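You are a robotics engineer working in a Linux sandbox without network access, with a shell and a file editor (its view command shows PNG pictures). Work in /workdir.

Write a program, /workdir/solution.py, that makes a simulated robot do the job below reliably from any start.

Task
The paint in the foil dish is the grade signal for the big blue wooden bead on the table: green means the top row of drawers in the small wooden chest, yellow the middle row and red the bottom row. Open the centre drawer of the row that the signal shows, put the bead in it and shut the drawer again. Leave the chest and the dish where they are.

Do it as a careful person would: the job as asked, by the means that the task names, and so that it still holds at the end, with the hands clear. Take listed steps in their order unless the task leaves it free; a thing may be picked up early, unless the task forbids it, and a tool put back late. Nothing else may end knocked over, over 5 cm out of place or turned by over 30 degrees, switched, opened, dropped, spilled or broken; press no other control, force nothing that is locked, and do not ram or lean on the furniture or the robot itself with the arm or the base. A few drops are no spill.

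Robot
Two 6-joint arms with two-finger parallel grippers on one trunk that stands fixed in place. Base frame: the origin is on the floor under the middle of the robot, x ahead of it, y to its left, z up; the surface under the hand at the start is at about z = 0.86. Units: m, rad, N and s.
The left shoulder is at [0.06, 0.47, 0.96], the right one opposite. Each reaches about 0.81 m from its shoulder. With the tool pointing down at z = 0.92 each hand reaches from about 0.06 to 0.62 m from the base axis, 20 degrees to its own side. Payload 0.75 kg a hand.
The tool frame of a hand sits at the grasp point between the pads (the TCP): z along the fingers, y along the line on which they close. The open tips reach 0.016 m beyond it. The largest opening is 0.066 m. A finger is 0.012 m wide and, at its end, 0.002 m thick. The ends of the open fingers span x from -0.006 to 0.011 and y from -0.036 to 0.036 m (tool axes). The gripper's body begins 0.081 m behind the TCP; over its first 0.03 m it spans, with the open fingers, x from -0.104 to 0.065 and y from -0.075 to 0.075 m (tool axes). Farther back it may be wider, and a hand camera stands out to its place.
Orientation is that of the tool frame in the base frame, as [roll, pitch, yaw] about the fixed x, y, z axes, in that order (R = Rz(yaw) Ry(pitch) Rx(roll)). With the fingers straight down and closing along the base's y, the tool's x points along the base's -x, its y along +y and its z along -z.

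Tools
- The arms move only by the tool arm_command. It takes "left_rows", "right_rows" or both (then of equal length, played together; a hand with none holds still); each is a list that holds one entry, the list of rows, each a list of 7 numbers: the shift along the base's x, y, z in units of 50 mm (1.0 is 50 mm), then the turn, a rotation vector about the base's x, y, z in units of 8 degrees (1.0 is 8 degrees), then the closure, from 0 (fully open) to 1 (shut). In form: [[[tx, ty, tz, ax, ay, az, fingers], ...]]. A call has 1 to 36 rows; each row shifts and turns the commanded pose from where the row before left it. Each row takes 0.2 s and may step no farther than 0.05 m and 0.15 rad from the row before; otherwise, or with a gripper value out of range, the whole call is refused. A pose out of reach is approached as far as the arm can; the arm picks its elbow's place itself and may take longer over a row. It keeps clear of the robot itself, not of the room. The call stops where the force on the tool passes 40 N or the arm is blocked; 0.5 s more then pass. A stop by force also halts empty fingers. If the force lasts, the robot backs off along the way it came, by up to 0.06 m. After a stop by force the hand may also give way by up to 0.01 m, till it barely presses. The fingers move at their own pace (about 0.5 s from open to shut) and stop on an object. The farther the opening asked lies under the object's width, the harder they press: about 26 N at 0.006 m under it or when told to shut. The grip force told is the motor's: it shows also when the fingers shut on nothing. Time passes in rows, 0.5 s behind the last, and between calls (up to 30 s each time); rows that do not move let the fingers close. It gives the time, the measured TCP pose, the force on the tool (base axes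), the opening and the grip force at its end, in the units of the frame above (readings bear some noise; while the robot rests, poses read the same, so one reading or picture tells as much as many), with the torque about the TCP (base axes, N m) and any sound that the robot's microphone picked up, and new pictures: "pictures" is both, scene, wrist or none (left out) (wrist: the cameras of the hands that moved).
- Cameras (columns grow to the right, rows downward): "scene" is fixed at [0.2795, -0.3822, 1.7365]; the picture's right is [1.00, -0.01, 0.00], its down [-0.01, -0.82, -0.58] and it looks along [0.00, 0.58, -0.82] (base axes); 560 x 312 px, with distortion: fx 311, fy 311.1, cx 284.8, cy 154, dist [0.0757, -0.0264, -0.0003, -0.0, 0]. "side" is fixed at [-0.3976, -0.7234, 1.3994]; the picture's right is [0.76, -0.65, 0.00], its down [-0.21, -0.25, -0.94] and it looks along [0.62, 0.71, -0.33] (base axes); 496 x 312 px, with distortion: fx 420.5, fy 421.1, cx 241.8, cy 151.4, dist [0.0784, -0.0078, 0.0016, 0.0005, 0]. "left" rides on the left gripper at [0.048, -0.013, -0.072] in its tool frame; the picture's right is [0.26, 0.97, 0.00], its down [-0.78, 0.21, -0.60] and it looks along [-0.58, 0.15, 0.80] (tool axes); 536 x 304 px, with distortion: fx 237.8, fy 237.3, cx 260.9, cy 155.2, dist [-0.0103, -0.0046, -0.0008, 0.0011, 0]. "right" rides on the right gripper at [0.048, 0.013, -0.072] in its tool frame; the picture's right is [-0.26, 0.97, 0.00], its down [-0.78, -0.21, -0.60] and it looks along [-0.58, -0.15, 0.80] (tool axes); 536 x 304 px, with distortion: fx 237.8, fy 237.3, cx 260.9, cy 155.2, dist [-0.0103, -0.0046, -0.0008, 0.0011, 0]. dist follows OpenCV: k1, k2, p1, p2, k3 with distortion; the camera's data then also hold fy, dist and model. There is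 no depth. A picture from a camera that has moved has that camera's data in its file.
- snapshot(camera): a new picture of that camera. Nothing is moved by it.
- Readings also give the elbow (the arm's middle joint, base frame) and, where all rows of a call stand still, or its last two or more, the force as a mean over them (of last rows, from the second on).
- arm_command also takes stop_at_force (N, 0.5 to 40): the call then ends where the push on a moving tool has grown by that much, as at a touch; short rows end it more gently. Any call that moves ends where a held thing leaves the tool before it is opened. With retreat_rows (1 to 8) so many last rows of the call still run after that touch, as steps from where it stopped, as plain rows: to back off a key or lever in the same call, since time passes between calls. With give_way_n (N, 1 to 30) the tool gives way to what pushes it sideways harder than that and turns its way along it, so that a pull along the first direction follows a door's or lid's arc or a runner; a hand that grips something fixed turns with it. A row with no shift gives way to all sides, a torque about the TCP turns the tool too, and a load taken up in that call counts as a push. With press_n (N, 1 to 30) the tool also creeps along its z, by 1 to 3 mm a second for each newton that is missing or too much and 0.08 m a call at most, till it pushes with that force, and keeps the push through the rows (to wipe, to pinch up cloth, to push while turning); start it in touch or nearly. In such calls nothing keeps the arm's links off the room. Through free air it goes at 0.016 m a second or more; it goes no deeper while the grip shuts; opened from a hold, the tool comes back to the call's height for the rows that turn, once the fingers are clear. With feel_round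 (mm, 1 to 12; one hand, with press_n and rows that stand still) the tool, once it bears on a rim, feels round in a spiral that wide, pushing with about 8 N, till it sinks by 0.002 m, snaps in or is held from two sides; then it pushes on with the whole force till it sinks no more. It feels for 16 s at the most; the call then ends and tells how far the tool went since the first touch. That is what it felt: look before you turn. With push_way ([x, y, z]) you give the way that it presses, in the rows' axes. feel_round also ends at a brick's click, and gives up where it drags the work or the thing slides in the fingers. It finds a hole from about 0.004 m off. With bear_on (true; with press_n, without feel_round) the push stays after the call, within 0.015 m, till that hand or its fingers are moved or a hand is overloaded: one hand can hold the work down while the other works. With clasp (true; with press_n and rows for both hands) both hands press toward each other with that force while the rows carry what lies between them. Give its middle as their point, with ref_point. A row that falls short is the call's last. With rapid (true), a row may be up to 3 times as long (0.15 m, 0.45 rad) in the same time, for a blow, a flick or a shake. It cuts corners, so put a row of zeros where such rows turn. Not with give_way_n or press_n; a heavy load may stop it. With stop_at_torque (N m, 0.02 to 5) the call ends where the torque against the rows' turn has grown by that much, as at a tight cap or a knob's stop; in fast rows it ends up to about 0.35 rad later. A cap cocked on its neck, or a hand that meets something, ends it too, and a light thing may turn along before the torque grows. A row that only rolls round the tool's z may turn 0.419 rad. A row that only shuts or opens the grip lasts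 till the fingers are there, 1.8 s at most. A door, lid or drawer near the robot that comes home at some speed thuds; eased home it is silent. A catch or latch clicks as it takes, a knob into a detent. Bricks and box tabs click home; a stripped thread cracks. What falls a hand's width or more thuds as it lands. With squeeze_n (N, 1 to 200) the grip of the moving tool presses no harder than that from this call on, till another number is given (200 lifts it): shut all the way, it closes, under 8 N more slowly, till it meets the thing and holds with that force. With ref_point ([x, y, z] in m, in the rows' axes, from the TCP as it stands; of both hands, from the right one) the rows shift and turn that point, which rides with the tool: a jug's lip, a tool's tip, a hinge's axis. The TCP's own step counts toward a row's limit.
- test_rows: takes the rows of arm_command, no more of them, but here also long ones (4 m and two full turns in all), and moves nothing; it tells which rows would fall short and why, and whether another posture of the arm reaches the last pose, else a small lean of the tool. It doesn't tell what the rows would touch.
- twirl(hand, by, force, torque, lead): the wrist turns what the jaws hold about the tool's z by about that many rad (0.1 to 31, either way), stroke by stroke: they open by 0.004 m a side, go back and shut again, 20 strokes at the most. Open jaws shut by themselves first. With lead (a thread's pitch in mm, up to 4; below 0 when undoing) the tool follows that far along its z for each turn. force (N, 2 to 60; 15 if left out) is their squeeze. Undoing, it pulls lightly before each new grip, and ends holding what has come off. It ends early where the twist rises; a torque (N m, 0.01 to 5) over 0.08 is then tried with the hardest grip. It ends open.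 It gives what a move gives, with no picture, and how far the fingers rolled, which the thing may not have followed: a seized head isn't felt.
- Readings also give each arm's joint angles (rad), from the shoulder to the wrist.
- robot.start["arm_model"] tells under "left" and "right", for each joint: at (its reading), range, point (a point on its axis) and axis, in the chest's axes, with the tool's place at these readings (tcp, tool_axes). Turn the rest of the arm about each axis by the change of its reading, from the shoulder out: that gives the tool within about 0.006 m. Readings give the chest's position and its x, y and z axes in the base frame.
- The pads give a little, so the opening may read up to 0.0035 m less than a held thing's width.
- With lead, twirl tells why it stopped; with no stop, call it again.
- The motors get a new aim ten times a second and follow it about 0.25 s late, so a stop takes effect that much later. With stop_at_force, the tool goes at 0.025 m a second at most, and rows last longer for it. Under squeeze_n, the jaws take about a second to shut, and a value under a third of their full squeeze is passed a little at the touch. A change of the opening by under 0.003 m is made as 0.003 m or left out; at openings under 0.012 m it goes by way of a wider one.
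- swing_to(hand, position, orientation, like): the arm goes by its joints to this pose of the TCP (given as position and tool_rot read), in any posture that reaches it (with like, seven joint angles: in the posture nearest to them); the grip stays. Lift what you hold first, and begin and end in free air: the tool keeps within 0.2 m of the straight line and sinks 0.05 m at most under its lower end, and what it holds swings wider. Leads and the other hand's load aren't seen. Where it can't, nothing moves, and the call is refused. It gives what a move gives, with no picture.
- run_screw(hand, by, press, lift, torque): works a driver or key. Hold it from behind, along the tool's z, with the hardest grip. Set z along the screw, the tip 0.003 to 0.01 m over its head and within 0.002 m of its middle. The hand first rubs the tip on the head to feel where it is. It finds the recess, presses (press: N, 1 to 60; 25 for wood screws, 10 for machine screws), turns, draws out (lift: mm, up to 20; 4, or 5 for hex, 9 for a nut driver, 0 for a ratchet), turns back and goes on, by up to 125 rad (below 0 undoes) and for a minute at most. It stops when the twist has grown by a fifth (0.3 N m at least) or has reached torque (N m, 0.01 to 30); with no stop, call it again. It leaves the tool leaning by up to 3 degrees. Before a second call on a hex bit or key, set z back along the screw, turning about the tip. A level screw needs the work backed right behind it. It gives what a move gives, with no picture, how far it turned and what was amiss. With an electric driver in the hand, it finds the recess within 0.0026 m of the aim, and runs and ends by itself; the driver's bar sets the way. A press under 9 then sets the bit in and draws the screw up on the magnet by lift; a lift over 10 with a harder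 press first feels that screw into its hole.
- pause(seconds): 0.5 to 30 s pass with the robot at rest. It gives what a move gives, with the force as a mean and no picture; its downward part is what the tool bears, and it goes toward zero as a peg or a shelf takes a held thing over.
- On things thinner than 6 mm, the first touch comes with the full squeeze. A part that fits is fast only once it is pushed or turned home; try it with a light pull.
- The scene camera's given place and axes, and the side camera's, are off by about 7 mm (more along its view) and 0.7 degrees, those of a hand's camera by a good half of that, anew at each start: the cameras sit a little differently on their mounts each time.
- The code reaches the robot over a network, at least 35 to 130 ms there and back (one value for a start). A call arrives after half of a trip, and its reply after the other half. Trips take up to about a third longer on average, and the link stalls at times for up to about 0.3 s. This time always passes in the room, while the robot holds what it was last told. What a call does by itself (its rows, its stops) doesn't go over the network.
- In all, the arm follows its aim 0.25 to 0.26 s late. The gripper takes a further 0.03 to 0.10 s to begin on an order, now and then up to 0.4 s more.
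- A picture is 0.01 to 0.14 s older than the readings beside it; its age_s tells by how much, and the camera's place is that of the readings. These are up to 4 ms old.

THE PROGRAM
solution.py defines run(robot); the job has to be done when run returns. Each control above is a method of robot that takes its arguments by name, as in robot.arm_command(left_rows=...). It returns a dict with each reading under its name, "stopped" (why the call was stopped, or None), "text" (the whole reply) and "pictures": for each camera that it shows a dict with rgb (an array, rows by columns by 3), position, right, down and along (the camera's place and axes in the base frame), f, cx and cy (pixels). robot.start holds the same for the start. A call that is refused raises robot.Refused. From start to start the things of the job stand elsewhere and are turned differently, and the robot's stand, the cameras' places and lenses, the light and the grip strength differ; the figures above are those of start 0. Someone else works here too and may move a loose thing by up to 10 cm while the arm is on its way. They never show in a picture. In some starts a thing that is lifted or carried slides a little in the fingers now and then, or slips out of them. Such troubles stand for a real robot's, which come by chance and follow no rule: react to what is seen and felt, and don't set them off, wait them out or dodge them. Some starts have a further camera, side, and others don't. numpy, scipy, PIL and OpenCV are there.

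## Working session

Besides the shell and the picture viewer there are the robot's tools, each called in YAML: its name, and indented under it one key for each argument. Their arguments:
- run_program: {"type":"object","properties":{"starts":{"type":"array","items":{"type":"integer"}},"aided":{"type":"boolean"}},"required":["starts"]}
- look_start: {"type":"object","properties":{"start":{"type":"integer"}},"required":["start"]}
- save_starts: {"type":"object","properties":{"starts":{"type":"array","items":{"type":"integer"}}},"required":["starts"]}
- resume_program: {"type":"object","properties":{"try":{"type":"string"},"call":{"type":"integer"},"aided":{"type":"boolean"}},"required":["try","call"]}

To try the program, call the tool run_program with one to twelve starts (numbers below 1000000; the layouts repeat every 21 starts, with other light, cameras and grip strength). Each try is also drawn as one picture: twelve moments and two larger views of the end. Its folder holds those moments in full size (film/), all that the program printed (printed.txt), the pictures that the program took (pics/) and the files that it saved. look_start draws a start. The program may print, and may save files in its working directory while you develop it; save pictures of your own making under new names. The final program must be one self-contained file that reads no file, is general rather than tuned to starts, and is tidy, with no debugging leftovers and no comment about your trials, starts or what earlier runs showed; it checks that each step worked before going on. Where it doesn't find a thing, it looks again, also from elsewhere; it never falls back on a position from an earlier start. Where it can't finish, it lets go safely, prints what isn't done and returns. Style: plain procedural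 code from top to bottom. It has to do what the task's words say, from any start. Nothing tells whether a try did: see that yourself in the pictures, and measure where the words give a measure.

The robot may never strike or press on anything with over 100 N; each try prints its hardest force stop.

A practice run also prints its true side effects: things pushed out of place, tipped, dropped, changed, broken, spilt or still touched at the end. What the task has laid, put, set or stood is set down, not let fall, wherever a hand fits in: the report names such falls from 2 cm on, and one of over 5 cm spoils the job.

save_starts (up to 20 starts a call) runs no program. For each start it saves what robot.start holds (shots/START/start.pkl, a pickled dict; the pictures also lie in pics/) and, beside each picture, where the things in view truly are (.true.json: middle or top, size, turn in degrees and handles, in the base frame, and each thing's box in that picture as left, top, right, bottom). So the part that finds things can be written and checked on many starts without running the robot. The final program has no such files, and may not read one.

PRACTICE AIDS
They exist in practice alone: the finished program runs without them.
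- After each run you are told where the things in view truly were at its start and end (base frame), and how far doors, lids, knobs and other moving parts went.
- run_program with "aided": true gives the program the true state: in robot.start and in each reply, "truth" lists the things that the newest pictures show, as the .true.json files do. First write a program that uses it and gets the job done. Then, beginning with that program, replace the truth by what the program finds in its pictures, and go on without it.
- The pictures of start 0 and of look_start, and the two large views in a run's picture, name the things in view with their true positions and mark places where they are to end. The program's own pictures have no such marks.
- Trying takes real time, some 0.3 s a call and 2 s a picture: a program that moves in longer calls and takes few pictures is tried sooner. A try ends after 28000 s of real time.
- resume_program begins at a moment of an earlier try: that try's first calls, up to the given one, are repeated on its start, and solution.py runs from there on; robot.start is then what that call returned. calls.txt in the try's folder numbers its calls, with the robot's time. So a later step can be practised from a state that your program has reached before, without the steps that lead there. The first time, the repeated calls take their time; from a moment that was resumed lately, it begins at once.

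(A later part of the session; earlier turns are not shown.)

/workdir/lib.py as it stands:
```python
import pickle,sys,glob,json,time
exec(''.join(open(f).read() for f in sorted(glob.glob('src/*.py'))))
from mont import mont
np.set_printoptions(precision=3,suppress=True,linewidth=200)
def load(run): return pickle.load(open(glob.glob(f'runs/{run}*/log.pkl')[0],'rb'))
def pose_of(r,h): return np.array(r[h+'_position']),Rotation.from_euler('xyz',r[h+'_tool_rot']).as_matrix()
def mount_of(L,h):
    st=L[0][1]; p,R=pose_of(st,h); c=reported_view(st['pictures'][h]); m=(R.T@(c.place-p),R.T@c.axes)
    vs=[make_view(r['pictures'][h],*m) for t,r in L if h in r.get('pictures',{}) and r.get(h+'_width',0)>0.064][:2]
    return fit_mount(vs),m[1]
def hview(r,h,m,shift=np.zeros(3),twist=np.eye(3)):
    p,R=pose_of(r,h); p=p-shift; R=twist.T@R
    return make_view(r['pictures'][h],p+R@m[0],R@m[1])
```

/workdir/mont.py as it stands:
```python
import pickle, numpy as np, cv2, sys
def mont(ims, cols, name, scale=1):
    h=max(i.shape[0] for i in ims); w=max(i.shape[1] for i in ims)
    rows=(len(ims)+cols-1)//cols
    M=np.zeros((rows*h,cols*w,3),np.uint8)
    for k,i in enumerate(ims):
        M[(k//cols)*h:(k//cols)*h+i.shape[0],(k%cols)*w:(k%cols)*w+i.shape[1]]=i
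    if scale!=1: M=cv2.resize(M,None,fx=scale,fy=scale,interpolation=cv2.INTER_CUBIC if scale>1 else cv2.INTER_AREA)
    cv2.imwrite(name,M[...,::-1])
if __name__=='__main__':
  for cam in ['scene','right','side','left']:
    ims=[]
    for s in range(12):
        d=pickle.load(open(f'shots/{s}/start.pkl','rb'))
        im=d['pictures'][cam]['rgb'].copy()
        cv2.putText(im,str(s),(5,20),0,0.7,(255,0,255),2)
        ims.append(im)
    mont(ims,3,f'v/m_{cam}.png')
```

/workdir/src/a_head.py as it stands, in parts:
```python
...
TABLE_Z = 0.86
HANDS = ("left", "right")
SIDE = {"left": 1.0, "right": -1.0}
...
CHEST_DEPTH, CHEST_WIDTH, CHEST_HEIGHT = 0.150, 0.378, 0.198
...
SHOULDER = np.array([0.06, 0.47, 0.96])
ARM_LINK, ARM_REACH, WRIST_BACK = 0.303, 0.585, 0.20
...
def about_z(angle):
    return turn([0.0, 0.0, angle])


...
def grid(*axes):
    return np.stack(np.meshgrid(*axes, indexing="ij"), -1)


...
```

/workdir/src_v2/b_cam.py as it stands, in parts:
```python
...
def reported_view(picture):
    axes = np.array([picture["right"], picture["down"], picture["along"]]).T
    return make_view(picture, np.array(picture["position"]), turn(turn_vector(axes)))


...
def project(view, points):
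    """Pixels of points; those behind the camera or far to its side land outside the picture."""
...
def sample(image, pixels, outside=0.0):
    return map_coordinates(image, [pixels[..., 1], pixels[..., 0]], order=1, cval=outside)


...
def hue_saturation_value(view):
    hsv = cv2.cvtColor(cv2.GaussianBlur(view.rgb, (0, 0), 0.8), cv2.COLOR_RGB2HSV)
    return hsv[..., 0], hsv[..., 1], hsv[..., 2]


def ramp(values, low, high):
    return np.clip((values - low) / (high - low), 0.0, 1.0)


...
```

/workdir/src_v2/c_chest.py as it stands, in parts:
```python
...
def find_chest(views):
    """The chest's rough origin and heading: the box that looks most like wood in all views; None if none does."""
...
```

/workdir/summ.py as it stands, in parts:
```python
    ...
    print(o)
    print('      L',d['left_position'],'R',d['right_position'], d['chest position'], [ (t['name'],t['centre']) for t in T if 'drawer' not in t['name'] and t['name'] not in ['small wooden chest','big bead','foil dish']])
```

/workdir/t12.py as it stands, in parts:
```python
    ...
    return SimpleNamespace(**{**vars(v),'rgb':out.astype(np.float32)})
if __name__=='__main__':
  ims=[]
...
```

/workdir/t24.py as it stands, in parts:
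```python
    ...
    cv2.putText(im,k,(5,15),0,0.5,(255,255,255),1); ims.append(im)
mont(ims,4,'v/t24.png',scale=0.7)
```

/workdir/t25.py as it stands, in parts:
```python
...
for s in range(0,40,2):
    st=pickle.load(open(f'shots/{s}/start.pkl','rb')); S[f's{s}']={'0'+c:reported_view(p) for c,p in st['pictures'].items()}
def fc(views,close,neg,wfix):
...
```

```bash
cd /workdir; cat > t31.py <<'E'
from lib import *
import os
S={}
for d in sorted(glob.glob('runs/*')):
    if not os.path.exists(d+'/log.pkl'): continue
    try: L=pickle.load(open(d+'/log.pkl','rb'))
    except Exception as e: print(d,e); continue
    st=L[0][1]
    if st.get('time',0)>0.1: continue
    n=d.split('/')[1]
    V={}
    for c,p in st['pictures'].items(): V['0'+c]=reported_view(p)
    ok=False
    for i,(t,r) in enumerate(L):
        if t!='survey': continue
        for c,p in r.get('pictures',{}).items():
            V[f'{i}{c}']=reported_view(p); ok=True
    if not ok: continue
    for v in V.values(): v.rgb=v.rgb.astype(np.uint8)
    S[n]=V; print(n,list(V))
pickle.dump(S,open('survey2.pkl','wb'))
E
python t31.py
```

```text
006_start21 ['0scene', '0right', '0left', '0side', '2right', '4left', '5scene', '7right']
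006_start30 ['0scene', '0right', '0left', '0side', '2right', '4left', '5scene', '7right']
006_start4 ['0scene', '0right', '0left', '0side', '2right', '4left', '5scene', '7right']
006_start7 ['0scene', '0right', '0left', '0side', '2right', '4left', '5scene', '7right']
007_start5 ['0scene', '0right', '0left', '0side', '2left', '5right', '7left', '8right', '9scene', '10side']
008_start10 ['0scene', '0right', '0left', '0side', '2left', '5right', '7left', '8right', '9scene', '10side']
008_start11 ['0scene', '0right', '0left', '0side', '2left', '5right', '7left', '8right', '9scene', '10side']
008_start4 ['0scene', '0right', '0left', '0side', '2left', '5right', '7left', '8right', '9scene', '10side']
008_start6 ['0scene', '0right', '0left', '0side', '2left', '5right', '7left', '8right', '9scene', '10side']
008_start8 ['0scene', '0right', '0left', '0side', '2left', '5right', '7left', '8right', '9scene', '10side']
008_start9 ['0scene', '0right', '0left', '0side', '2left', '5right', '7left', '8right', '9scene', '10side']
009_start10 ['0scene', '0right', '0left', '0side', '2left', '5right', '7left', '8right', '9scene', '10side']
009_start11 ['0scene', '0right', '0left', '0side', '2left', '5right', '7left', '8right', '9scene', '10side']
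009_start4 ['0scene', '0right', '0left', '0side', '2left', '5right', '7left', '8right', '9scene', '10side']
009_start8 ['0scene', '0right', '0left', '0side', '2left', '5right', '7left', '8right', '9scene', '10side']
010_start12 ['0scene', '0right', '0left', '0side', '2left', '5right', '7left', '8right', '9scene', '10side']
010_start13 ['0scene', '0right', '0left', '0side', '2left', '5right', '7left', '8right', '9scene', '10side']
010_start14 ['0scene', '0right', '0left', '0side', '2left', '5right', '7left', '8right', '9scene', '10side']
010_start15 ['0scene', '0right', '0left', '0side', '2left', '5right', '7left', '8right', '9scene', '10side']
010_start16 ['0scene', '0right', '0left', '0side', '2left', '5right', '7left', '8right', '9scene', '10side']
010_start17 ['0scene', '0right', '0left', '0side', '2left', '5right', '7left', '8right', '9scene', '10side']
011_start13 ['0scene', '0right', '0left', '0side', '2left', '5right', '7left', '8right', '9scene', '10side']
011_start18 ['0scene', '0right', '0left', '0side', '2left', '5right', '7left', '8right', '9scene', '10side']
011_start19 ['0scene', '0right', '0left', '0side', '2left', '5right', '7left', '8right', '9scene', '10side']
011_start20 ['0scene', '0right', '0left', '0side', '2left', '5right', '7left', '8right', '9scene', '10side']
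012_start22 ['0scene', '0right', '0left', '0side', '2left', '5right', '7left', '8right', '9scene', '10side']
012_start23 ['0scene', '0right', '0left', '0side', '2left', '5right', '7left', '8right', '9scene', '10side']
012_start24 ['0scene', '0right', '0left', '0side', '2left', '5right', '7left', '8right', '9scene', '10side']
013_start25 ['0scene', '0right', '0left', '0side', '2left', '5right', '7left', '8right', '9scene', '10side']
013_start26 ['0scene', '0right', '0left', '0side', '2left', '5right', '7left', '8right', '9scene', '10side']
013_start27 ['0scene', '0right', '0left', '0side', '2left', '5right', '7left', '8right', '9scene', '10side']
013_start28 ['0scene', '0right', '0left', '0side', '2left', '5right', '7left', '8right', '9scene', '10side']
014_start25 ['0scene', '0right', '0left', '0side', '2left', '5right', '7left', '8right', '9scene', '10side']
014_start26 ['0scene', '0right', '0left', '0side', '2left', '5right', '7left', '8right', '9scene', '10side']
014_start28 ['0scene', '0right', '0left', '0side', '2left', '5right', '7left', '8right', '9scene', '10side']
016_start26 ['0scene', '0right', '0left', '0side', '2left', '5right', '7left', '8right', '9scene', '10side']
016_start29 ['0scene', '0right', '0left', '0side', '2left', '5right', '7left', '8right', '9scene', '10side']
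016_start31 ['0scene', '0right', '0left', '0side', '2left', '5right', '7left', '8right', '9scene', '10side']
017_start32 ['0scene', '0right', '0left', '0side', '2left', '5right', '7left', '8right', '9scene', '10side']
017_start33 ['0scene', '0right', '0left', '0side', '2left', '5right', '7left', '8right', '9scene', '10side']
018_start34 ['0scene', '0right', '0left', '0side', '2left', '5right', '7left', '8right', '9scene', '10side']
018_start35 ['0scene', '0right', '0left', '0side', '2left', '5right', '7left', '8right', '9scene', '10side']
```

```bash
cd /workdir; cat > t32.py <<'E'
from lib import *
S=pickle.load(open('survey2.pkl','rb'))
for n,V in S.items():
    for v in V.values(): v.rgb=v.rgb.astype(np.float32)
    r=find_chest(list(V.values())); c=r[0]+about_z(r[1])[:,0]*0.075
    print(n,len(V),((c[:2]-[0.54,0.04])*1000).round(),np.degrees(r[1]).round(), V['0scene'].place)
    for v in V.values(): v.rgb=v.rgb.astype(np.uint8)
ims=[]
for k,v in S[sys.argv[1]].items():
    v.rgb=v.rgb.astype(np.float32)
    hue,saturation,value=hue_saturation_value(v)
    wood = ramp(hue, 20, 27) * ramp(hue, 66, 58) * ramp(saturation, 0.25, 0.45)
    wood = cv2.morphologyEx(wood, cv2.MORPH_CLOSE, np.ones((13, 13)))
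    unknown = ramp(saturation * value, 30, 15) * np.maximum(ramp(value, 75, 50), ramp(value, 235, 250))
    s=(3*wood-2)*(1-unknown); im=(np.dstack([ramp(-s,0,2),ramp(s,0,1),unknown])*160+v.rgb*0.37).astype(np.uint8)
    raw=v.rgb.astype(np.uint8)
    for q in project(v,np.array([0.465,0.04,0.86])+grid((0,0.15),(-0.189,0.189),(0,0.198)).reshape(-1,3)): cv2.circle(im,tuple(q.astype(int).tolist()),4,(255,255,255),-1)
    if k[-4:] in('left','ight'): im=im[::-1,::-1].copy(); raw=raw[::-1,::-1].copy()
    cv2.putText(im,k,(5,15),0,0.5,(255,255,255),1); ims+=[raw,im]
mont(ims,4,'v/t24.png',scale=0.8)
E
python t32.py 018_start34
```

```text
006_start21 8 [  0. -10.] 21.0 [-0.072  0.636  1.633]
006_start30 8 [  0. -20.] 30.0 [-0.12   0.668  1.558]
006_start4 8 [  0. -10.] 9.0 [0.093 0.246 1.884]
006_start7 8 [ 10. -30.] -3.0 [ 0.396 -0.874  1.831]
007_start5 10 [10.  0.] 0.0 [0.067 0.466 1.607]
008_start10 10 [ 20. -10.] 3.0 [ 0.212 -0.456  1.71 ]
008_start11 10 [-10. -10.] 0.0 [ 0.349 -0.527  1.663]
008_start4 10 [  0. -10.] 6.0 [0.093 0.246 1.884]
008_start6 10 [  0. -30.] 0.0 [0.343 0.46  1.681]
008_start8 10 [ 20. -30.] -9.0 [ 0.133 -0.648  1.513]
008_start9 10 [  0. -10.] 0.0 [ 0.472 -0.451  1.716]
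009_start10 10 [ 20. -10.] 3.0 [ 0.212 -0.456  1.71 ]
009_start11 10 [-10. -10.] 0.0 [ 0.349 -0.527  1.663]
009_start4 10 [  0. -10.] 6.0 [0.093 0.246 1.884]
009_start8 10 [ 20. -30.] -9.0 [ 0.133 -0.648  1.513]
010_start12 10 [ 30. -10.] -9.0 [0.251 0.628 1.479]
010_start13 10 [-10.   0.] 0.0 [0.375 0.516 1.629]
010_start14 10 [20.  0.] 3.0 [ 0.255 -0.483  1.696]
010_start15 10 [-10. -10.] 0.0 [0.308 0.655 1.76 ]
010_start16 10 [10.  0.] 0.0 [ 0.023 -0.789  1.831]
010_start17 10 [-10.   0.] 0.0 [ 0.205 -0.522  1.56 ]
011_start13 10 [-10.   0.] 0.0 [0.375 0.516 1.629]
011_start18 10 [-10. -10.] 3.0 [ 0.253 -0.656  1.523]
011_start19 10 [-10. -10.] 0.0 [0.406 0.623 1.492]
011_start20 10 [  0. -10.] 0.0 [0.344 0.498 1.647]
012_start22 10 [0. 0.] -3.0 [ 0.231 -0.541  1.65 ]
012_start23 10 [20.  0.] 3.0 [ 0.446 -0.467  1.712]
012_start24 10 [0. 0.] 0.0 [ 0.162 -0.659  1.478]
013_start25 10 [0. 0.] 0.0 [ 0.185 -0.529  1.635]
013_start26 10 [ 20. -10.] 0.0 [0.118 0.592 1.485]
013_start27 10 [  0. -10.] 0.0 [ 0.404 -0.442  1.683]
013_start28 10 [ 10. -40.] -3.0 [ 0.346 -0.415  1.711]
014_start25 10 [0. 0.] 0.0 [ 0.185 -0.529  1.635]
014_start26 10 [ 20. -10.] 0.0 [0.118 0.592 1.485]
014_start28 10 [ 10. -40.] -3.0 [ 0.346 -0.415  1.711]
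016_start26 10 [ 20. -10.] 0.0 [0.118 0.592 1.485]
016_start29 10 [  0. -20.] 0.0 [0.276 0.682 1.737]
016_start31 10 [0. 0.] 6.0 [ 0.048 -0.848  1.803]
017_start32 10 [  0. -20.] 0.0 [ 0.209 -0.637  1.537]
017_start33 10 [-10. -10.] 3.0 [ 0.219 -0.499  1.671]
018_start34 10 [  30. -110.] -48.0 [-0.136  0.666  1.544]
018_start35 10 [10.  0.] 0.0 [ 0.264 -0.453  1.717]
```

View /workdir/v/t24.png

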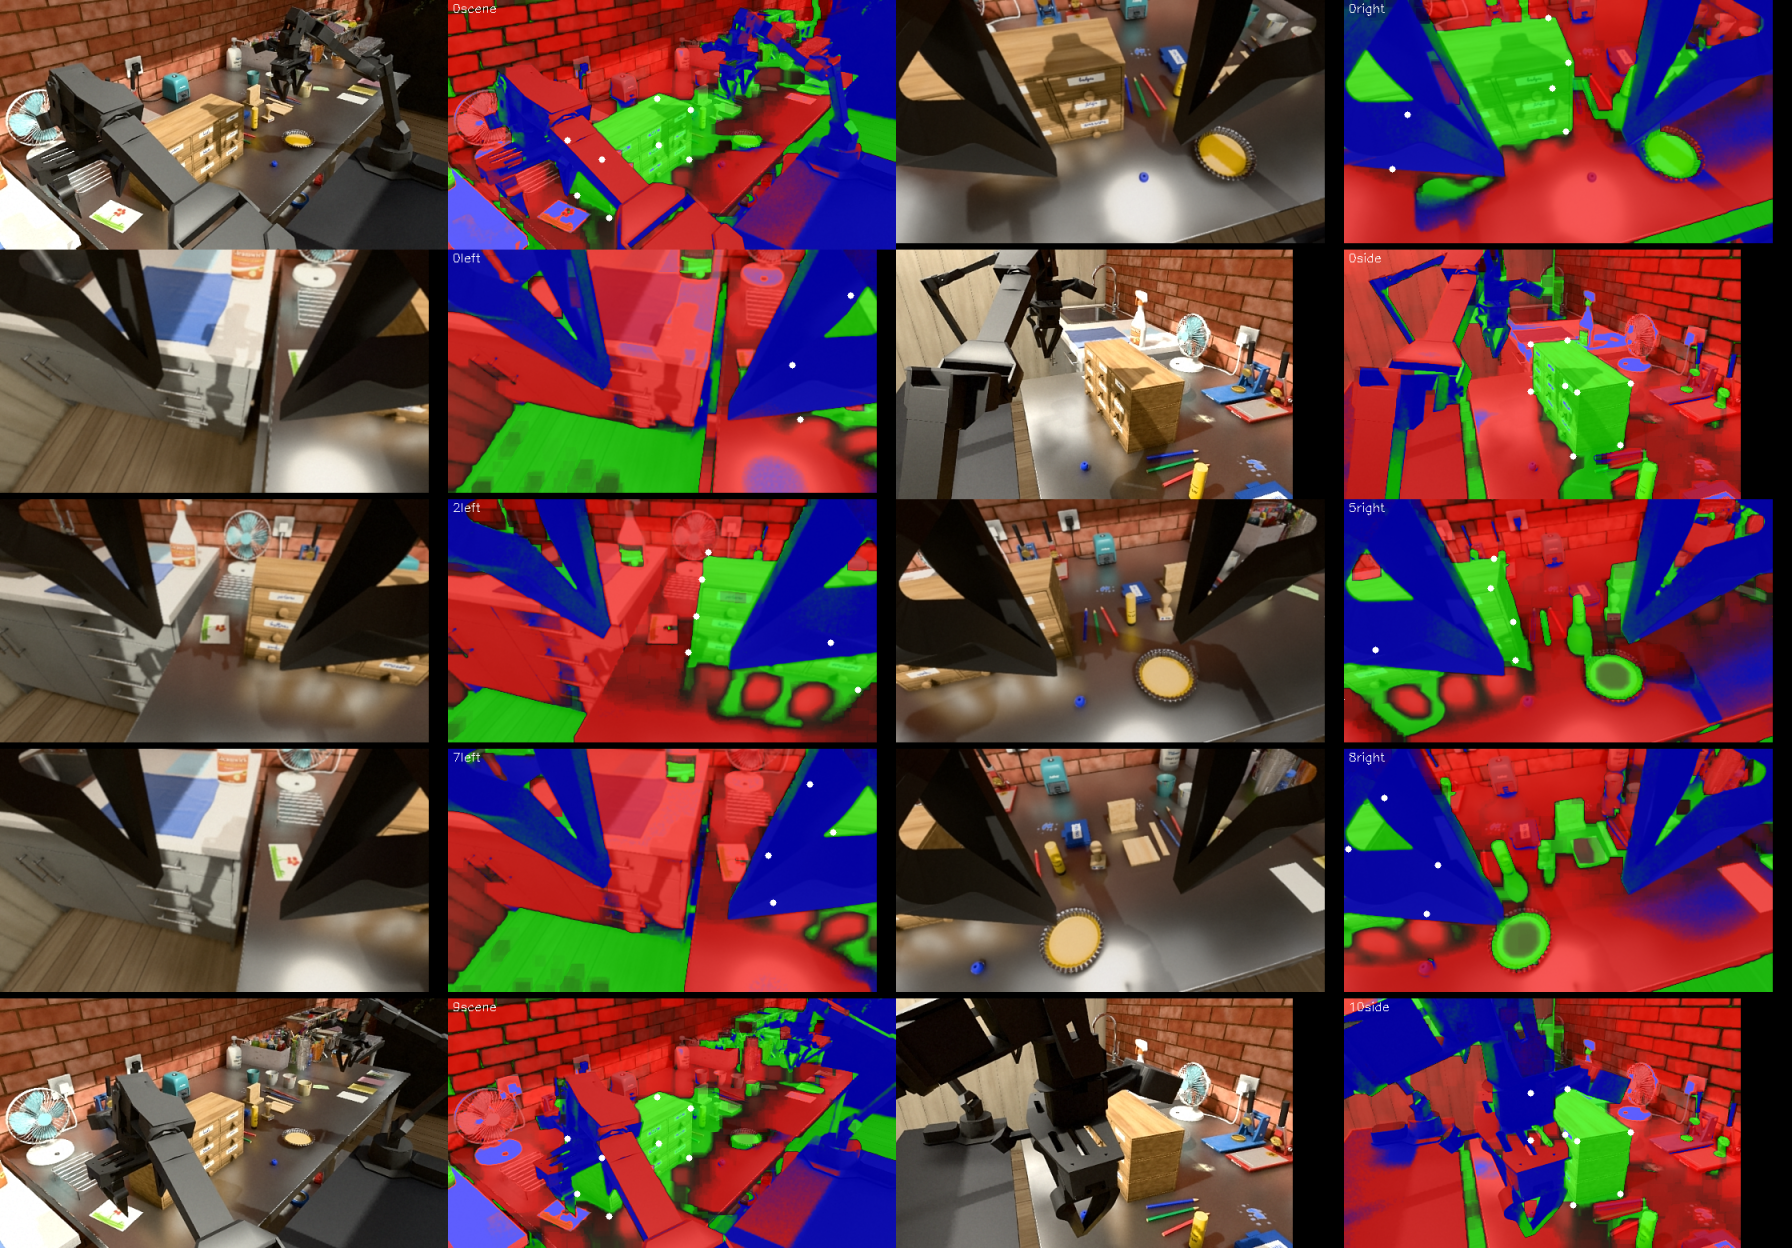

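```bash
cd /workdir; cat > t31.py <<'E'
from lib import *
import os
S={}
def rd(r): return {k:v for k,v in r.items() if k.startswith(('left_','right_'))}
for d in sorted(glob.glob('runs/*')):
    if not os.path.exists(d+'/log.pkl'): continue
    try: L=pickle.load(open(d+'/log.pkl','rb'))
    except Exception as e: print(d,e); continue
    st=L[0][1]
    if st.get('time',0)>0.1: continue
    n=d.split('_')[1]
    V={}
    for c,p in st['pictures'].items(): V['0'+c]=reported_view(p); V['0'+c].reading=rd(st)
    ok=False; last=rd(st)
    for i,(t,r) in enumerate(L):
        if 'left_position' in r: last=rd(r)
        if t!='survey': continue
        for c,p in r.get('pictures',{}).items():
            V[f'{i}{c}']=reported_view(p); ok=True; V[f'{i}{c}'].reading=last
    if not ok: continue
    for v in V.values(): v.rgb=v.rgb.astype(np.uint8)
    S[n]=V
print(list(L[9][1]), L[9][1]['text'][:600])
for s in range(40):
    st=pickle.load(open(f'shots/{s}/start.pkl','rb')); V=S[f's{s}']={'0'+c:reported_view(p) for c,p in st['pictures'].items()}
    for v in V.values(): v.rgb=v.rgb.astype(np.uint8); v.reading=rd(st)
pickle.dump(S,open('survey2.pkl','wb'))
E
python t31.py
cat > t32.py <<'E'
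from lib import *
S=pickle.load(open('survey2.pkl','rb'))
def without_arms(view, reading):
    rgb = view.rgb.copy()
    for hand in HANDS:
        tcp,axes=pose_of(reading,hand)
        joints = [SHOULDER * [1, SIDE[hand], 1], np.array(reading[hand+'_elbow']), tcp - WRIST_BACK * axes[:, 2], tcp-0.08*axes[:,2]]
        for start, end, radius in zip(joints, joints[1:], (0.05, 0.06, 0.09)):
            for ball in np.linspace(start, end, 12):
                depth = (ball - view.place) @ view.axes[:, 2]
                if depth > 0.15:
                    cv2.circle(rgb, project(view, ball).astype(int).tolist(), int(view.focal[0] * radius / depth), (0,0,0), -1)
    return SimpleNamespace(**{**vars(view), "rgb": rgb})
if __name__=='__main__':
  ims=[]
  for n in sys.argv[1:]:
    for k,v in S[n].items():
        if k[-4:] in('left','ight'): continue
        v.rgb=v.rgb.astype(np.float32)
        m=without_arms(v,v.reading)
        im=(0.6*v.rgb+0.4*np.where(m.rgb.max(2,keepdims=True)==0,np.array([255,0,255]),v.rgb)).astype(np.uint8)
        cv2.putText(im,n+k,(5,15),0,0.5,(255,255,255),1); ims+=[im]
  mont(ims,4,'v/t24.png',scale=0.8)
E
python t32.py start34 start12 start8 start28
```

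```text
['stopped', 'text', 'taken', 'truth', 'pictures', 'args', 'fn'] taken
```

View /workdir/v/t24.png

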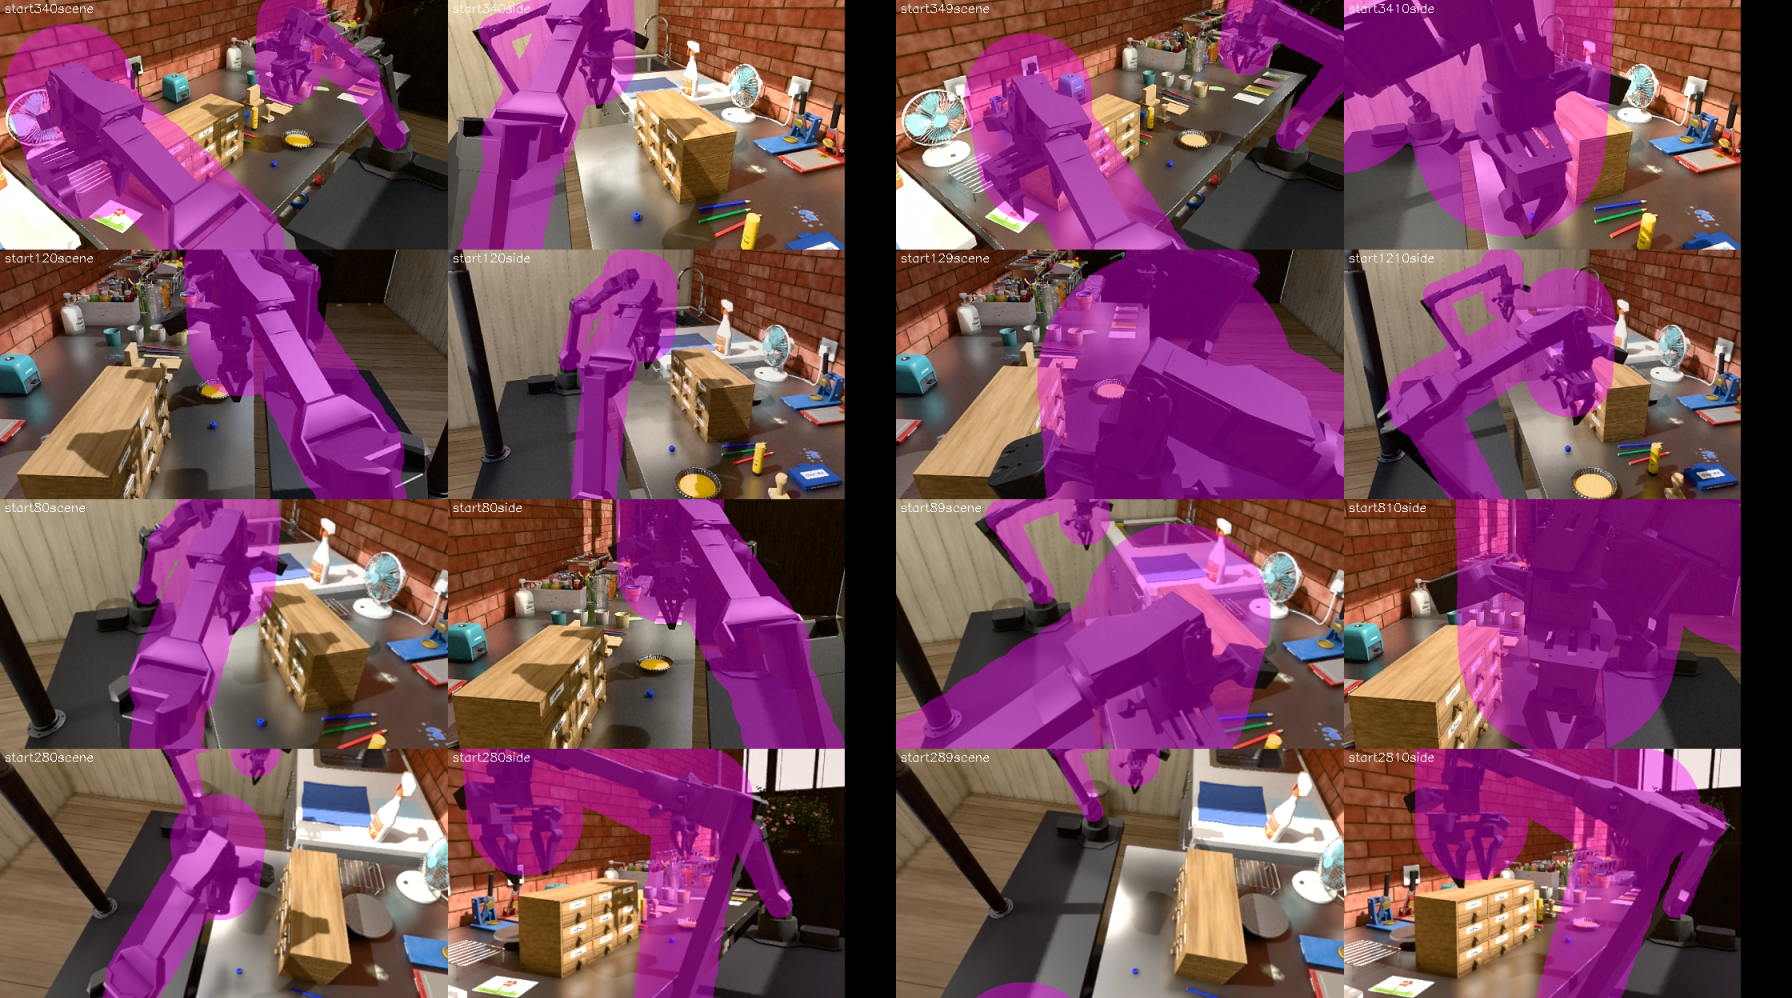

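```bash
cd /workdir; cat > t33.py <<'E'
from lib import *
S=pickle.load(open('survey2.pkl','rb'))
def arm_mask(view, reading, radii):
    mask = np.zeros(view.rgb.shape[:2], np.float32)
    for hand in HANDS:
        tcp,axes=pose_of(reading,hand)
        joints = [SHOULDER * [1, SIDE[hand], 1], np.array(reading[hand+'_elbow']), tcp - WRIST_BACK * axes[:, 2], tcp-0.08*axes[:,2]]
        for start, end, radius in zip(joints, joints[1:], radii):
            for ball in np.linspace(start, end, 12):
                depth = (ball - view.place) @ view.axes[:, 2]
                if depth > 0.15:
                    cv2.circle(mask, project(view, ball).astype(int).tolist(), int(view.focal[0] * radius / depth), 1, -1)
    return mask
cell = 0.01
xs, ys = np.arange(0.15, 1.0, cell), np.arange(-0.8, 0.8, cell)
points = grid(xs, ys, TABLE_Z + np.linspace(0.015, CHEST_HEIGHT - 0.01, 8))
def prep(v):
    v=SimpleNamespace(**{**vars(v),'rgb':v.rgb.astype(np.float32)})
    hue, saturation, value = hue_saturation_value(v)
    wood = ramp(hue, 20, 27) * ramp(hue, 66, 58) * ramp(saturation, 0.25, 0.45)
    wood=cv2.morphologyEx(wood,cv2.MORPH_CLOSE,np.ones((13,13)))
    unknown = ramp(saturation * value, 30, 15) * np.maximum(ramp(value, 75, 50), ramp(value, 235, 250))
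    m=arm_mask(v,v.reading,(0.05,0.06,0.09)); px=project(v,points)
    return [sample(a,px).mean(2) for a in (wood*(1-unknown),(1-wood)*(1-unknown),wood*(1-unknown)*(1-m),(1-wood)*(1-unknown)*(1-m))]
offsets = grid(*[np.arange(-22, 23) * cell] * 2)
BOX=[]
for yaw in np.radians(np.arange(-75, 76, 3)):
    local = np.abs(offsets @ about_z(yaw)[:2, :2])
    box = (ramp(local[..., 0] - CHEST_DEPTH / 2, cell / 2, -cell / 2)* ramp(local[..., 1] - CHEST_WIDTH / 2, cell / 2, -cell / 2))
    BOX.append((yaw,box/box.sum()))
def fc(votes):
    found = []
    for yaw,box in BOX:
        score = cv2.filter2D(votes, -1, box, borderType=cv2.BORDER_CONSTANT)
        i, j = np.unravel_index(score.argmax(), score.shape)
        origin = np.array([xs[i], ys[j], TABLE_Z]) - about_z(yaw)[:, 0] * CHEST_DEPTH / 2
        found.append((score[i, j], origin, yaw))
    score, origin, yaw = max(found, key=lambda item: item[0])
    other=max(f[0] for f in found if abs(f[2]-yaw)>0.3)
    return np.r_[(origin[:2]-[0.465,0.04])*1000,np.degrees(yaw),score,score-other]
P={n:{k:prep(v) for k,v in V.items()} for n,V in S.items()}
pickle.dump(P,open('/tmp/P.pkl','wb'))
full=[n for n in P if n.startswith('start') and len(P[n])==10]; only=[n for n in P if not n.startswith('start')]; old=[n for n in P if n.startswith('start') and len(P[n])<10]
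for name,f in dict(now=lambda p:p[0]-2*p[1],black=lambda p:p[2]-2*p[3],keepwood=lambda p:p[0]-2*p[3],keepwood3=lambda p:p[0]-3*p[3]).items():
  for gname,g,sel in (('full',full,lambda k:True),('noside',full,lambda k:'side' not in k),('old',old,lambda k:True),('startonly',only,lambda k:True)):
    r=np.array([fc(sum(f(p) for k,p in P[n].items() if sel(k))) for n in g])
    print(name,gname,'mean',r.mean(0).round(1),'sd',r.std(0).round(1),'min',r.min(0).round(1),'max',r.max(0).round(1))
E
python t33.py
```

```text
now full mean [  5.5 -11.   -1.6   4.7   0.3] sd [14.7 12.5  9.3  0.7  0.2] min [-10.  -54.3 -48.    2.9   0. ] max [54.8  3.9  6.   5.8  0.7]
now noside mean [  6.7 -15.1   2.7   3.1   0.2] sd [14.8 34.2 11.6  0.5  0.1] min [ -10.  -185.    -9.     1.9    0. ] max [37.5 21.7 60.   3.9  0.5]
now old mean [  8.4 -40.2  16.    3.7   0.2] sd [ 2.4 13.  13.9  0.6  0.2] min [  5.  -57.5  -3.    2.8   0. ] max [ 10.1 -26.1  30.    4.4   0.5]
now startonly mean [  4.6 -12.1   0.7   2.6   0.2] sd [ 9.2 28.8 12.3  0.3  0.1] min [ -10.  -122.9  -33.     1.9    0. ] max [24.2 23.9 57.   3.2  0.4]
black full mean [  7.9 -10.9  -1.3   4.5   0.3] sd [16.6 10.7  9.3  0.7  0.2] min [-10.  -36.1 -48.    2.7   0.1] max [74.8 10.   6.   5.7  0.7]
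black noside mean [  9.7 -11.1  -2.    2.9   0.2] sd [23.3 14.3 14.3  0.6  0.1] min [-10.  -47.6 -75.    1.8   0. ] max [115.6  21.7   9.    3.9   0.5]
black old mean [ 14.6 -21.1   6.    3.5   0.2] sd [ 4.1 12.5  8.8  0.7  0.2] min [ 10.1 -33.2  -3.    2.7   0.1] max [20.1 -3.9 18.   4.4  0.5]
black startonly mean [ 7.5 -3.3 -3.2  2.6  0.2] sd [13.6 13.4  9.1  0.4  0.1] min [-10.  -30.  -54.    1.6   0. ] max [70.9 43.2  3.   3.2  0.4]
keepwood full mean [  4.3 -10.5  -0.4   4.8   0.3] sd [11.6  9.1  3.8  0.6  0.2] min [-10.  -36.1 -15.    3.1   0.1] max [32.6  3.9  6.   5.8  0.7]
keepwood noside mean [ 9.3 -9.8 -2.2  3.1  0.2] sd [23.8 14.  14.1  0.5  0.1] min [-10.  -47.6 -75.    1.9   0. ] max [115.6  21.7   9.    3.9   0.5]
keepwood old mean [  7.9 -25.7   7.    3.9   0.2] sd [3.8 3.1 7.5 0.4 0.2] min [  2.6 -29.4  -3.    3.4   0.1] max [ 10.9 -21.7  15.    4.4   0.5]
keepwood startonly mean [ 6.2 -7.8 -1.   2.6  0.2] sd [13.9 19.1 11.7  0.3  0.1] min [ -10.  -105.7  -54.     1.9    0. ] max [70.9 20.  48.   3.2  0.4]
keepwood3 full mean [ 4.  -9.1 -0.4  4.5  0.4] sd [11.2 10.3  3.9  0.8  0.2] min [-10.  -36.1 -15.    2.2   0.1] max [32.6 13.9  6.   5.8  0.9]
keepwood3 noside mean [ 7.2 -9.4 -2.2  2.9  0.3] sd [23.6 13.  14.1  0.6  0.2] min [-10.  -37.6 -75.    1.3   0. ] max [115.6  21.7   9.    3.8   0.7]
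keepwood3 old mean [  7.4 -19.8   5.    3.8   0.3] sd [4.1 8.5 6.2 0.4 0.3] min [  1.6 -26.1  -3.    3.2   0.1] max [10.4 -7.8 12.   4.3  0.7]
keepwood3 startonly mean [ 3.7 -5.7 -0.5  2.5  0.2] sd [ 9.1 11.8  3.8  0.4  0.1] min [-10.  -33.2 -12.    1.6   0. ] max [20.1 20.  18.   3.2  0.5]
```

```bash
cd /workdir; sed -e 's/return \[sample(a,px).mean(2) for/return [sample(a,px).astype(np.float16) for/' -e '/^for name,f in dict/,$d' t33.py > t34.py; cat >> t34.py <<'E'
def comb(n,sel,f):
    pos=sum(p[0].astype(np.float32) for k,p in P[n].items() if sel(k)); neg=sum(p[3].astype(np.float32) for k,p in P[n].items() if sel(k))
    return f(pos,neg).mean(2).astype(np.float32)
for name,f in dict(lin4=lambda p,n:p-4*n,ratio2=lambda p,n:(p-2*n)/(p+n+1),ratio4=lambda p,n:(p-4*n)/(p+n+1),cap2=lambda p,n:np.minimum(p,2)-2*np.minimum(n,2),cap3=lambda p,n:np.minimum(p,3)-2*np.minimum(n,3),sq=lambda p,n:np.sqrt(p)-n,sq2=lambda p,n:np.sqrt(p)-0.6*n).items():
  for gname,g,sel in (('full',full,lambda k:True),('noside',full,lambda k:'side' not in k),('old',old,lambda k:True),('startonly',only,lambda k:True),('startnoside',only,lambda k:'side' not in k)):
    r=np.array([fc(comb(n,sel,f)) for n in g])
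    print(name,gname,'mean',r.mean(0).round(1),'sd',r.std(0).round(1),'min',r.min(0).round(1),'max',r.max(0).round(1))
E
python t34.py
```

```text
lin4 full mean [ 3.2 -8.6 -0.3  4.3  0.5] sd [9.9 9.8 2.9 1.  0.3] min [-10.  -36.1  -9.    1.3   0.2] max [20.9 13.9  6.   5.8  1.2]
lin4 noside mean [ 2.5 -7.9  0.2  2.7  0.4] sd [10.7 11.9  2.7  0.8  0.2] min [-10.  -36.1  -9.    0.6   0. ] max [20.1 21.7  6.   3.8  0.8]
lin4 old mean [  7.3 -18.5   4.    3.6   0.4] sd [ 4.  10.3  6.2  0.5  0.3] min [  1.6 -26.1  -3.    3.    0.1] max [10.1 -3.9 12.   4.1  0.8]
lin4 startonly mean [ 2.7 -5.  -0.6  2.4  0.3] sd [ 8.7 12.   3.6  0.4  0.1] min [-10.  -30.  -12.    1.3   0.1] max [20.4 20.  15.   3.2  0.6]
lin4 startnoside mean [ 4.1 -7.2  0.9  1.6  0.2] sd [11.8 24.7  8.7  0.4  0.1] min [ -10.  -135.7  -12.     0.6    0. ] max [34.8 20.  48.   2.2  0.4]
ratio2 full mean [ 0.4 -7.8 -0.1  0.7  0. ] sd [8.1 8.8 2.4 0.1 0. ] min [-10.  -30.   -6.    0.5   0. ] max [20.  13.9  6.   0.8  0.1]
ratio2 noside mean [ 0.1 -6.8 -0.1  0.7  0. ] sd [10.5 11.   3.   0.1  0. ] min [-19.9 -36.1  -9.    0.4   0. ] max [20.  21.7  6.   0.8  0.1]
ratio2 old mean [  3.5 -15.9   2.    0.7   0. ] sd [9.3 9.1 3.7 0.  0. ] min [ -9.6 -26.1  -3.    0.7   0. ] max [10.1 -3.9  6.   0.8  0.1]
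ratio2 startonly mean [ 1.4 -4.8 -0.5  0.7  0. ] sd [ 8.5 11.8  4.   0.1  0. ] min [-20.  -33.2 -12.    0.5   0. ] max [20.1 20.  18.   0.8  0.1]
ratio2 startnoside mean [  2.7 -10.2   2.3   0.6   0. ] sd [12.2 30.  11.3  0.1  0. ] min [ -19.9 -135.7   -6.     0.4    0. ] max [34.8 20.  48.   0.7  0.1]
ratio4 full mean [ 0.1 -7.1 -0.1  0.7  0.1] sd [7.9 8.6 2.4 0.1 0. ] min [-10.  -30.   -6.    0.2   0. ] max [20.  13.9  6.   0.8  0.2]
ratio4 noside mean [-2.  -6.6 -0.5  0.6  0.1] sd [10.3 10.9  3.1  0.2  0. ] min [-20.  -36.1  -9.    0.2   0. ] max [20.  21.7  6.   0.8  0.2]
ratio4 old mean [  0.1 -14.6   1.    0.7   0.1] sd [14.1  9.1  2.8  0.   0.1] min [-19.9 -26.1  -3.    0.6   0. ] max [10.1 -3.9  3.   0.7  0.1]
ratio4 startonly mean [ 0.9 -4.  -0.6  0.6  0.1] sd [ 8.5 10.7  3.4  0.1  0. ] min [-20.  -29.4  -9.    0.4   0. ] max [20.1 20.  15.   0.7  0.2]
ratio4 startnoside mean [ 0.9 -9.4  2.   0.5  0.1] sd [11.2 26.4 10.   0.1  0. ] min [ -19.9 -120.2   -6.     0.2    0. ] max [20.4 20.  42.   0.7  0.1]
cap2 full mean [-2.3 -5.9  0.   1.5  0.2] sd [8.1 9.5 2.5 0.4 0.1] min [-19.9 -30.   -6.    0.3   0. ] max [10.1 13.9  6.   2.   0.3]
cap2 noside mean [-2.  -4.7 -0.6  1.6  0.1] sd [10.3 10.1  2.9  0.3  0.1] min [-19.9 -36.1  -9.    0.7   0. ] max [20.  21.7  6.   2.   0.3]
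cap2 old mean [ -3.2 -14.6   1.    1.7   0.1] sd [12.5  9.1  2.8  0.1  0.1] min [-19.9 -26.1  -3.    1.6   0. ] max [10.1 -3.9  3.   1.8  0.3]
cap2 startonly mean [ 0.4 -3.3 -0.5  1.8  0.1] sd [ 9.2 11.5  4.   0.1  0.1] min [-19.9 -33.2 -12.    1.4   0. ] max [20.4 23.9 18.   2.   0.3]
cap2 startnoside mean [  5.9 -10.9   0.8   1.6   0.1] sd [20.9 36.9 16.6  0.2  0.1] min [ -19.9 -191.3  -57.     1.     0. ] max [91.8 22.9 72.   2.   0.2]
cap3 full mean [-1.3 -5.7 -0.1  2.5  0.2] sd [9.  9.5 2.7 0.4 0.1] min [-19.9 -30.   -6.    1.2   0.1] max [20.4 13.9  6.   3.   0.4]
cap3 noside mean [  2.7 -12.5   2.6   2.5   0.2] sd [18.6 33.9 14.1  0.4  0.1] min [ -19.9 -182.4   -9.     1.5    0. ] max [85.6 21.7 75.   2.9  0.4]
cap3 old mean [ -3.2 -14.6   1.    2.7   0.1] sd [12.5  9.1  2.8  0.1  0.1] min [-19.9 -26.1  -3.    2.6   0. ] max [10.1 -3.9  3.   2.8  0.3]
cap3 startonly mean [ 4.  -7.7 -1.3  2.5  0.2] sd [13.7 19.7 11.7  0.3  0.1] min [ -10.  -105.7  -54.     1.8    0. ] max [70.9 20.  48.   2.9  0.4]
cap3 startnoside mean [  9.6 -11.4   1.    1.7   0.1] sd [20.1 36.7 16.6  0.3  0. ] min [ -10.  -191.3  -57.     1.     0. ] max [91.8 22.9 72.   2.2  0.2]
sq full mean [ 2.5 -8.2 -0.3  2.   0.1] sd [10.2  9.3  3.2  0.2  0.1] min [-10.  -30.  -12.    1.3   0. ] max [31.6 13.9  6.   2.4  0.3]
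sq noside mean [ 6.1 -8.7 -2.5  1.7  0.1] sd [23.1 13.3 14.   0.2  0. ] min [-10.  -37.6 -75.    1.1   0. ] max [115.6  21.7   6.    1.9   0.2]
sq old mean [  3.7 -17.2   3.    1.9   0.1] sd [9.  9.6 4.9 0.1 0.1] min [ -9.1 -26.1  -3.    1.7   0. ] max [10.1 -3.9  9.   2.   0.2]
sq startonly mean [ 3.2 -6.1 -0.5  1.6  0.1] sd [ 8.8 12.2  4.   0.1  0. ] min [-10.  -33.2 -12.    1.3   0. ] max [20.4 20.  18.   1.8  0.2]
sq startnoside mean [  5.1 -13.5   3.1   1.3   0.1] sd [12.6 33.8 12.7  0.1  0. ] min [ -10.  -160.7   -6.     1.     0. ] max [50.9 20.  54.   1.5  0.1]
sq2 full mean [ 4.  -9.5 -0.4  2.1  0.1] sd [11.2 10.3  3.9  0.2  0. ] min [-10.  -36.1 -15.    1.7   0. ] max [32.6 13.9  6.   2.4  0.2]
sq2 noside mean [  8.6 -10.1  -2.2   1.7   0.1] sd [23.6 13.5 14.   0.2  0. ] min [-10.  -47.6 -75.    1.4   0. ] max [115.6  21.7   6.    2.    0.1]
sq2 old mean [  7.4 -23.2   5.    1.9   0.1] sd [4.1 3.8 6.2 0.1 0.1] min [  1.6 -26.1  -3.    1.8   0. ] max [ 10.4 -17.8  12.    2.1   0.1]
sq2 startonly mean [ 3.6 -9.   0.9  1.6  0.1] sd [ 9.  18.1  7.4  0.1  0. ] min [-10.  -90.2  -6.    1.4   0. ] max [20.1 20.  42.   1.8  0.1]
sq2 startnoside mean [ 10.2 -13.1   1.6   1.3   0. ] sd [20.4 36.2 17.   0.1  0. ] min [ -10.  -192.4  -57.     1.1    0. ] max [95.6 17.8 75.   1.5  0.1]
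```

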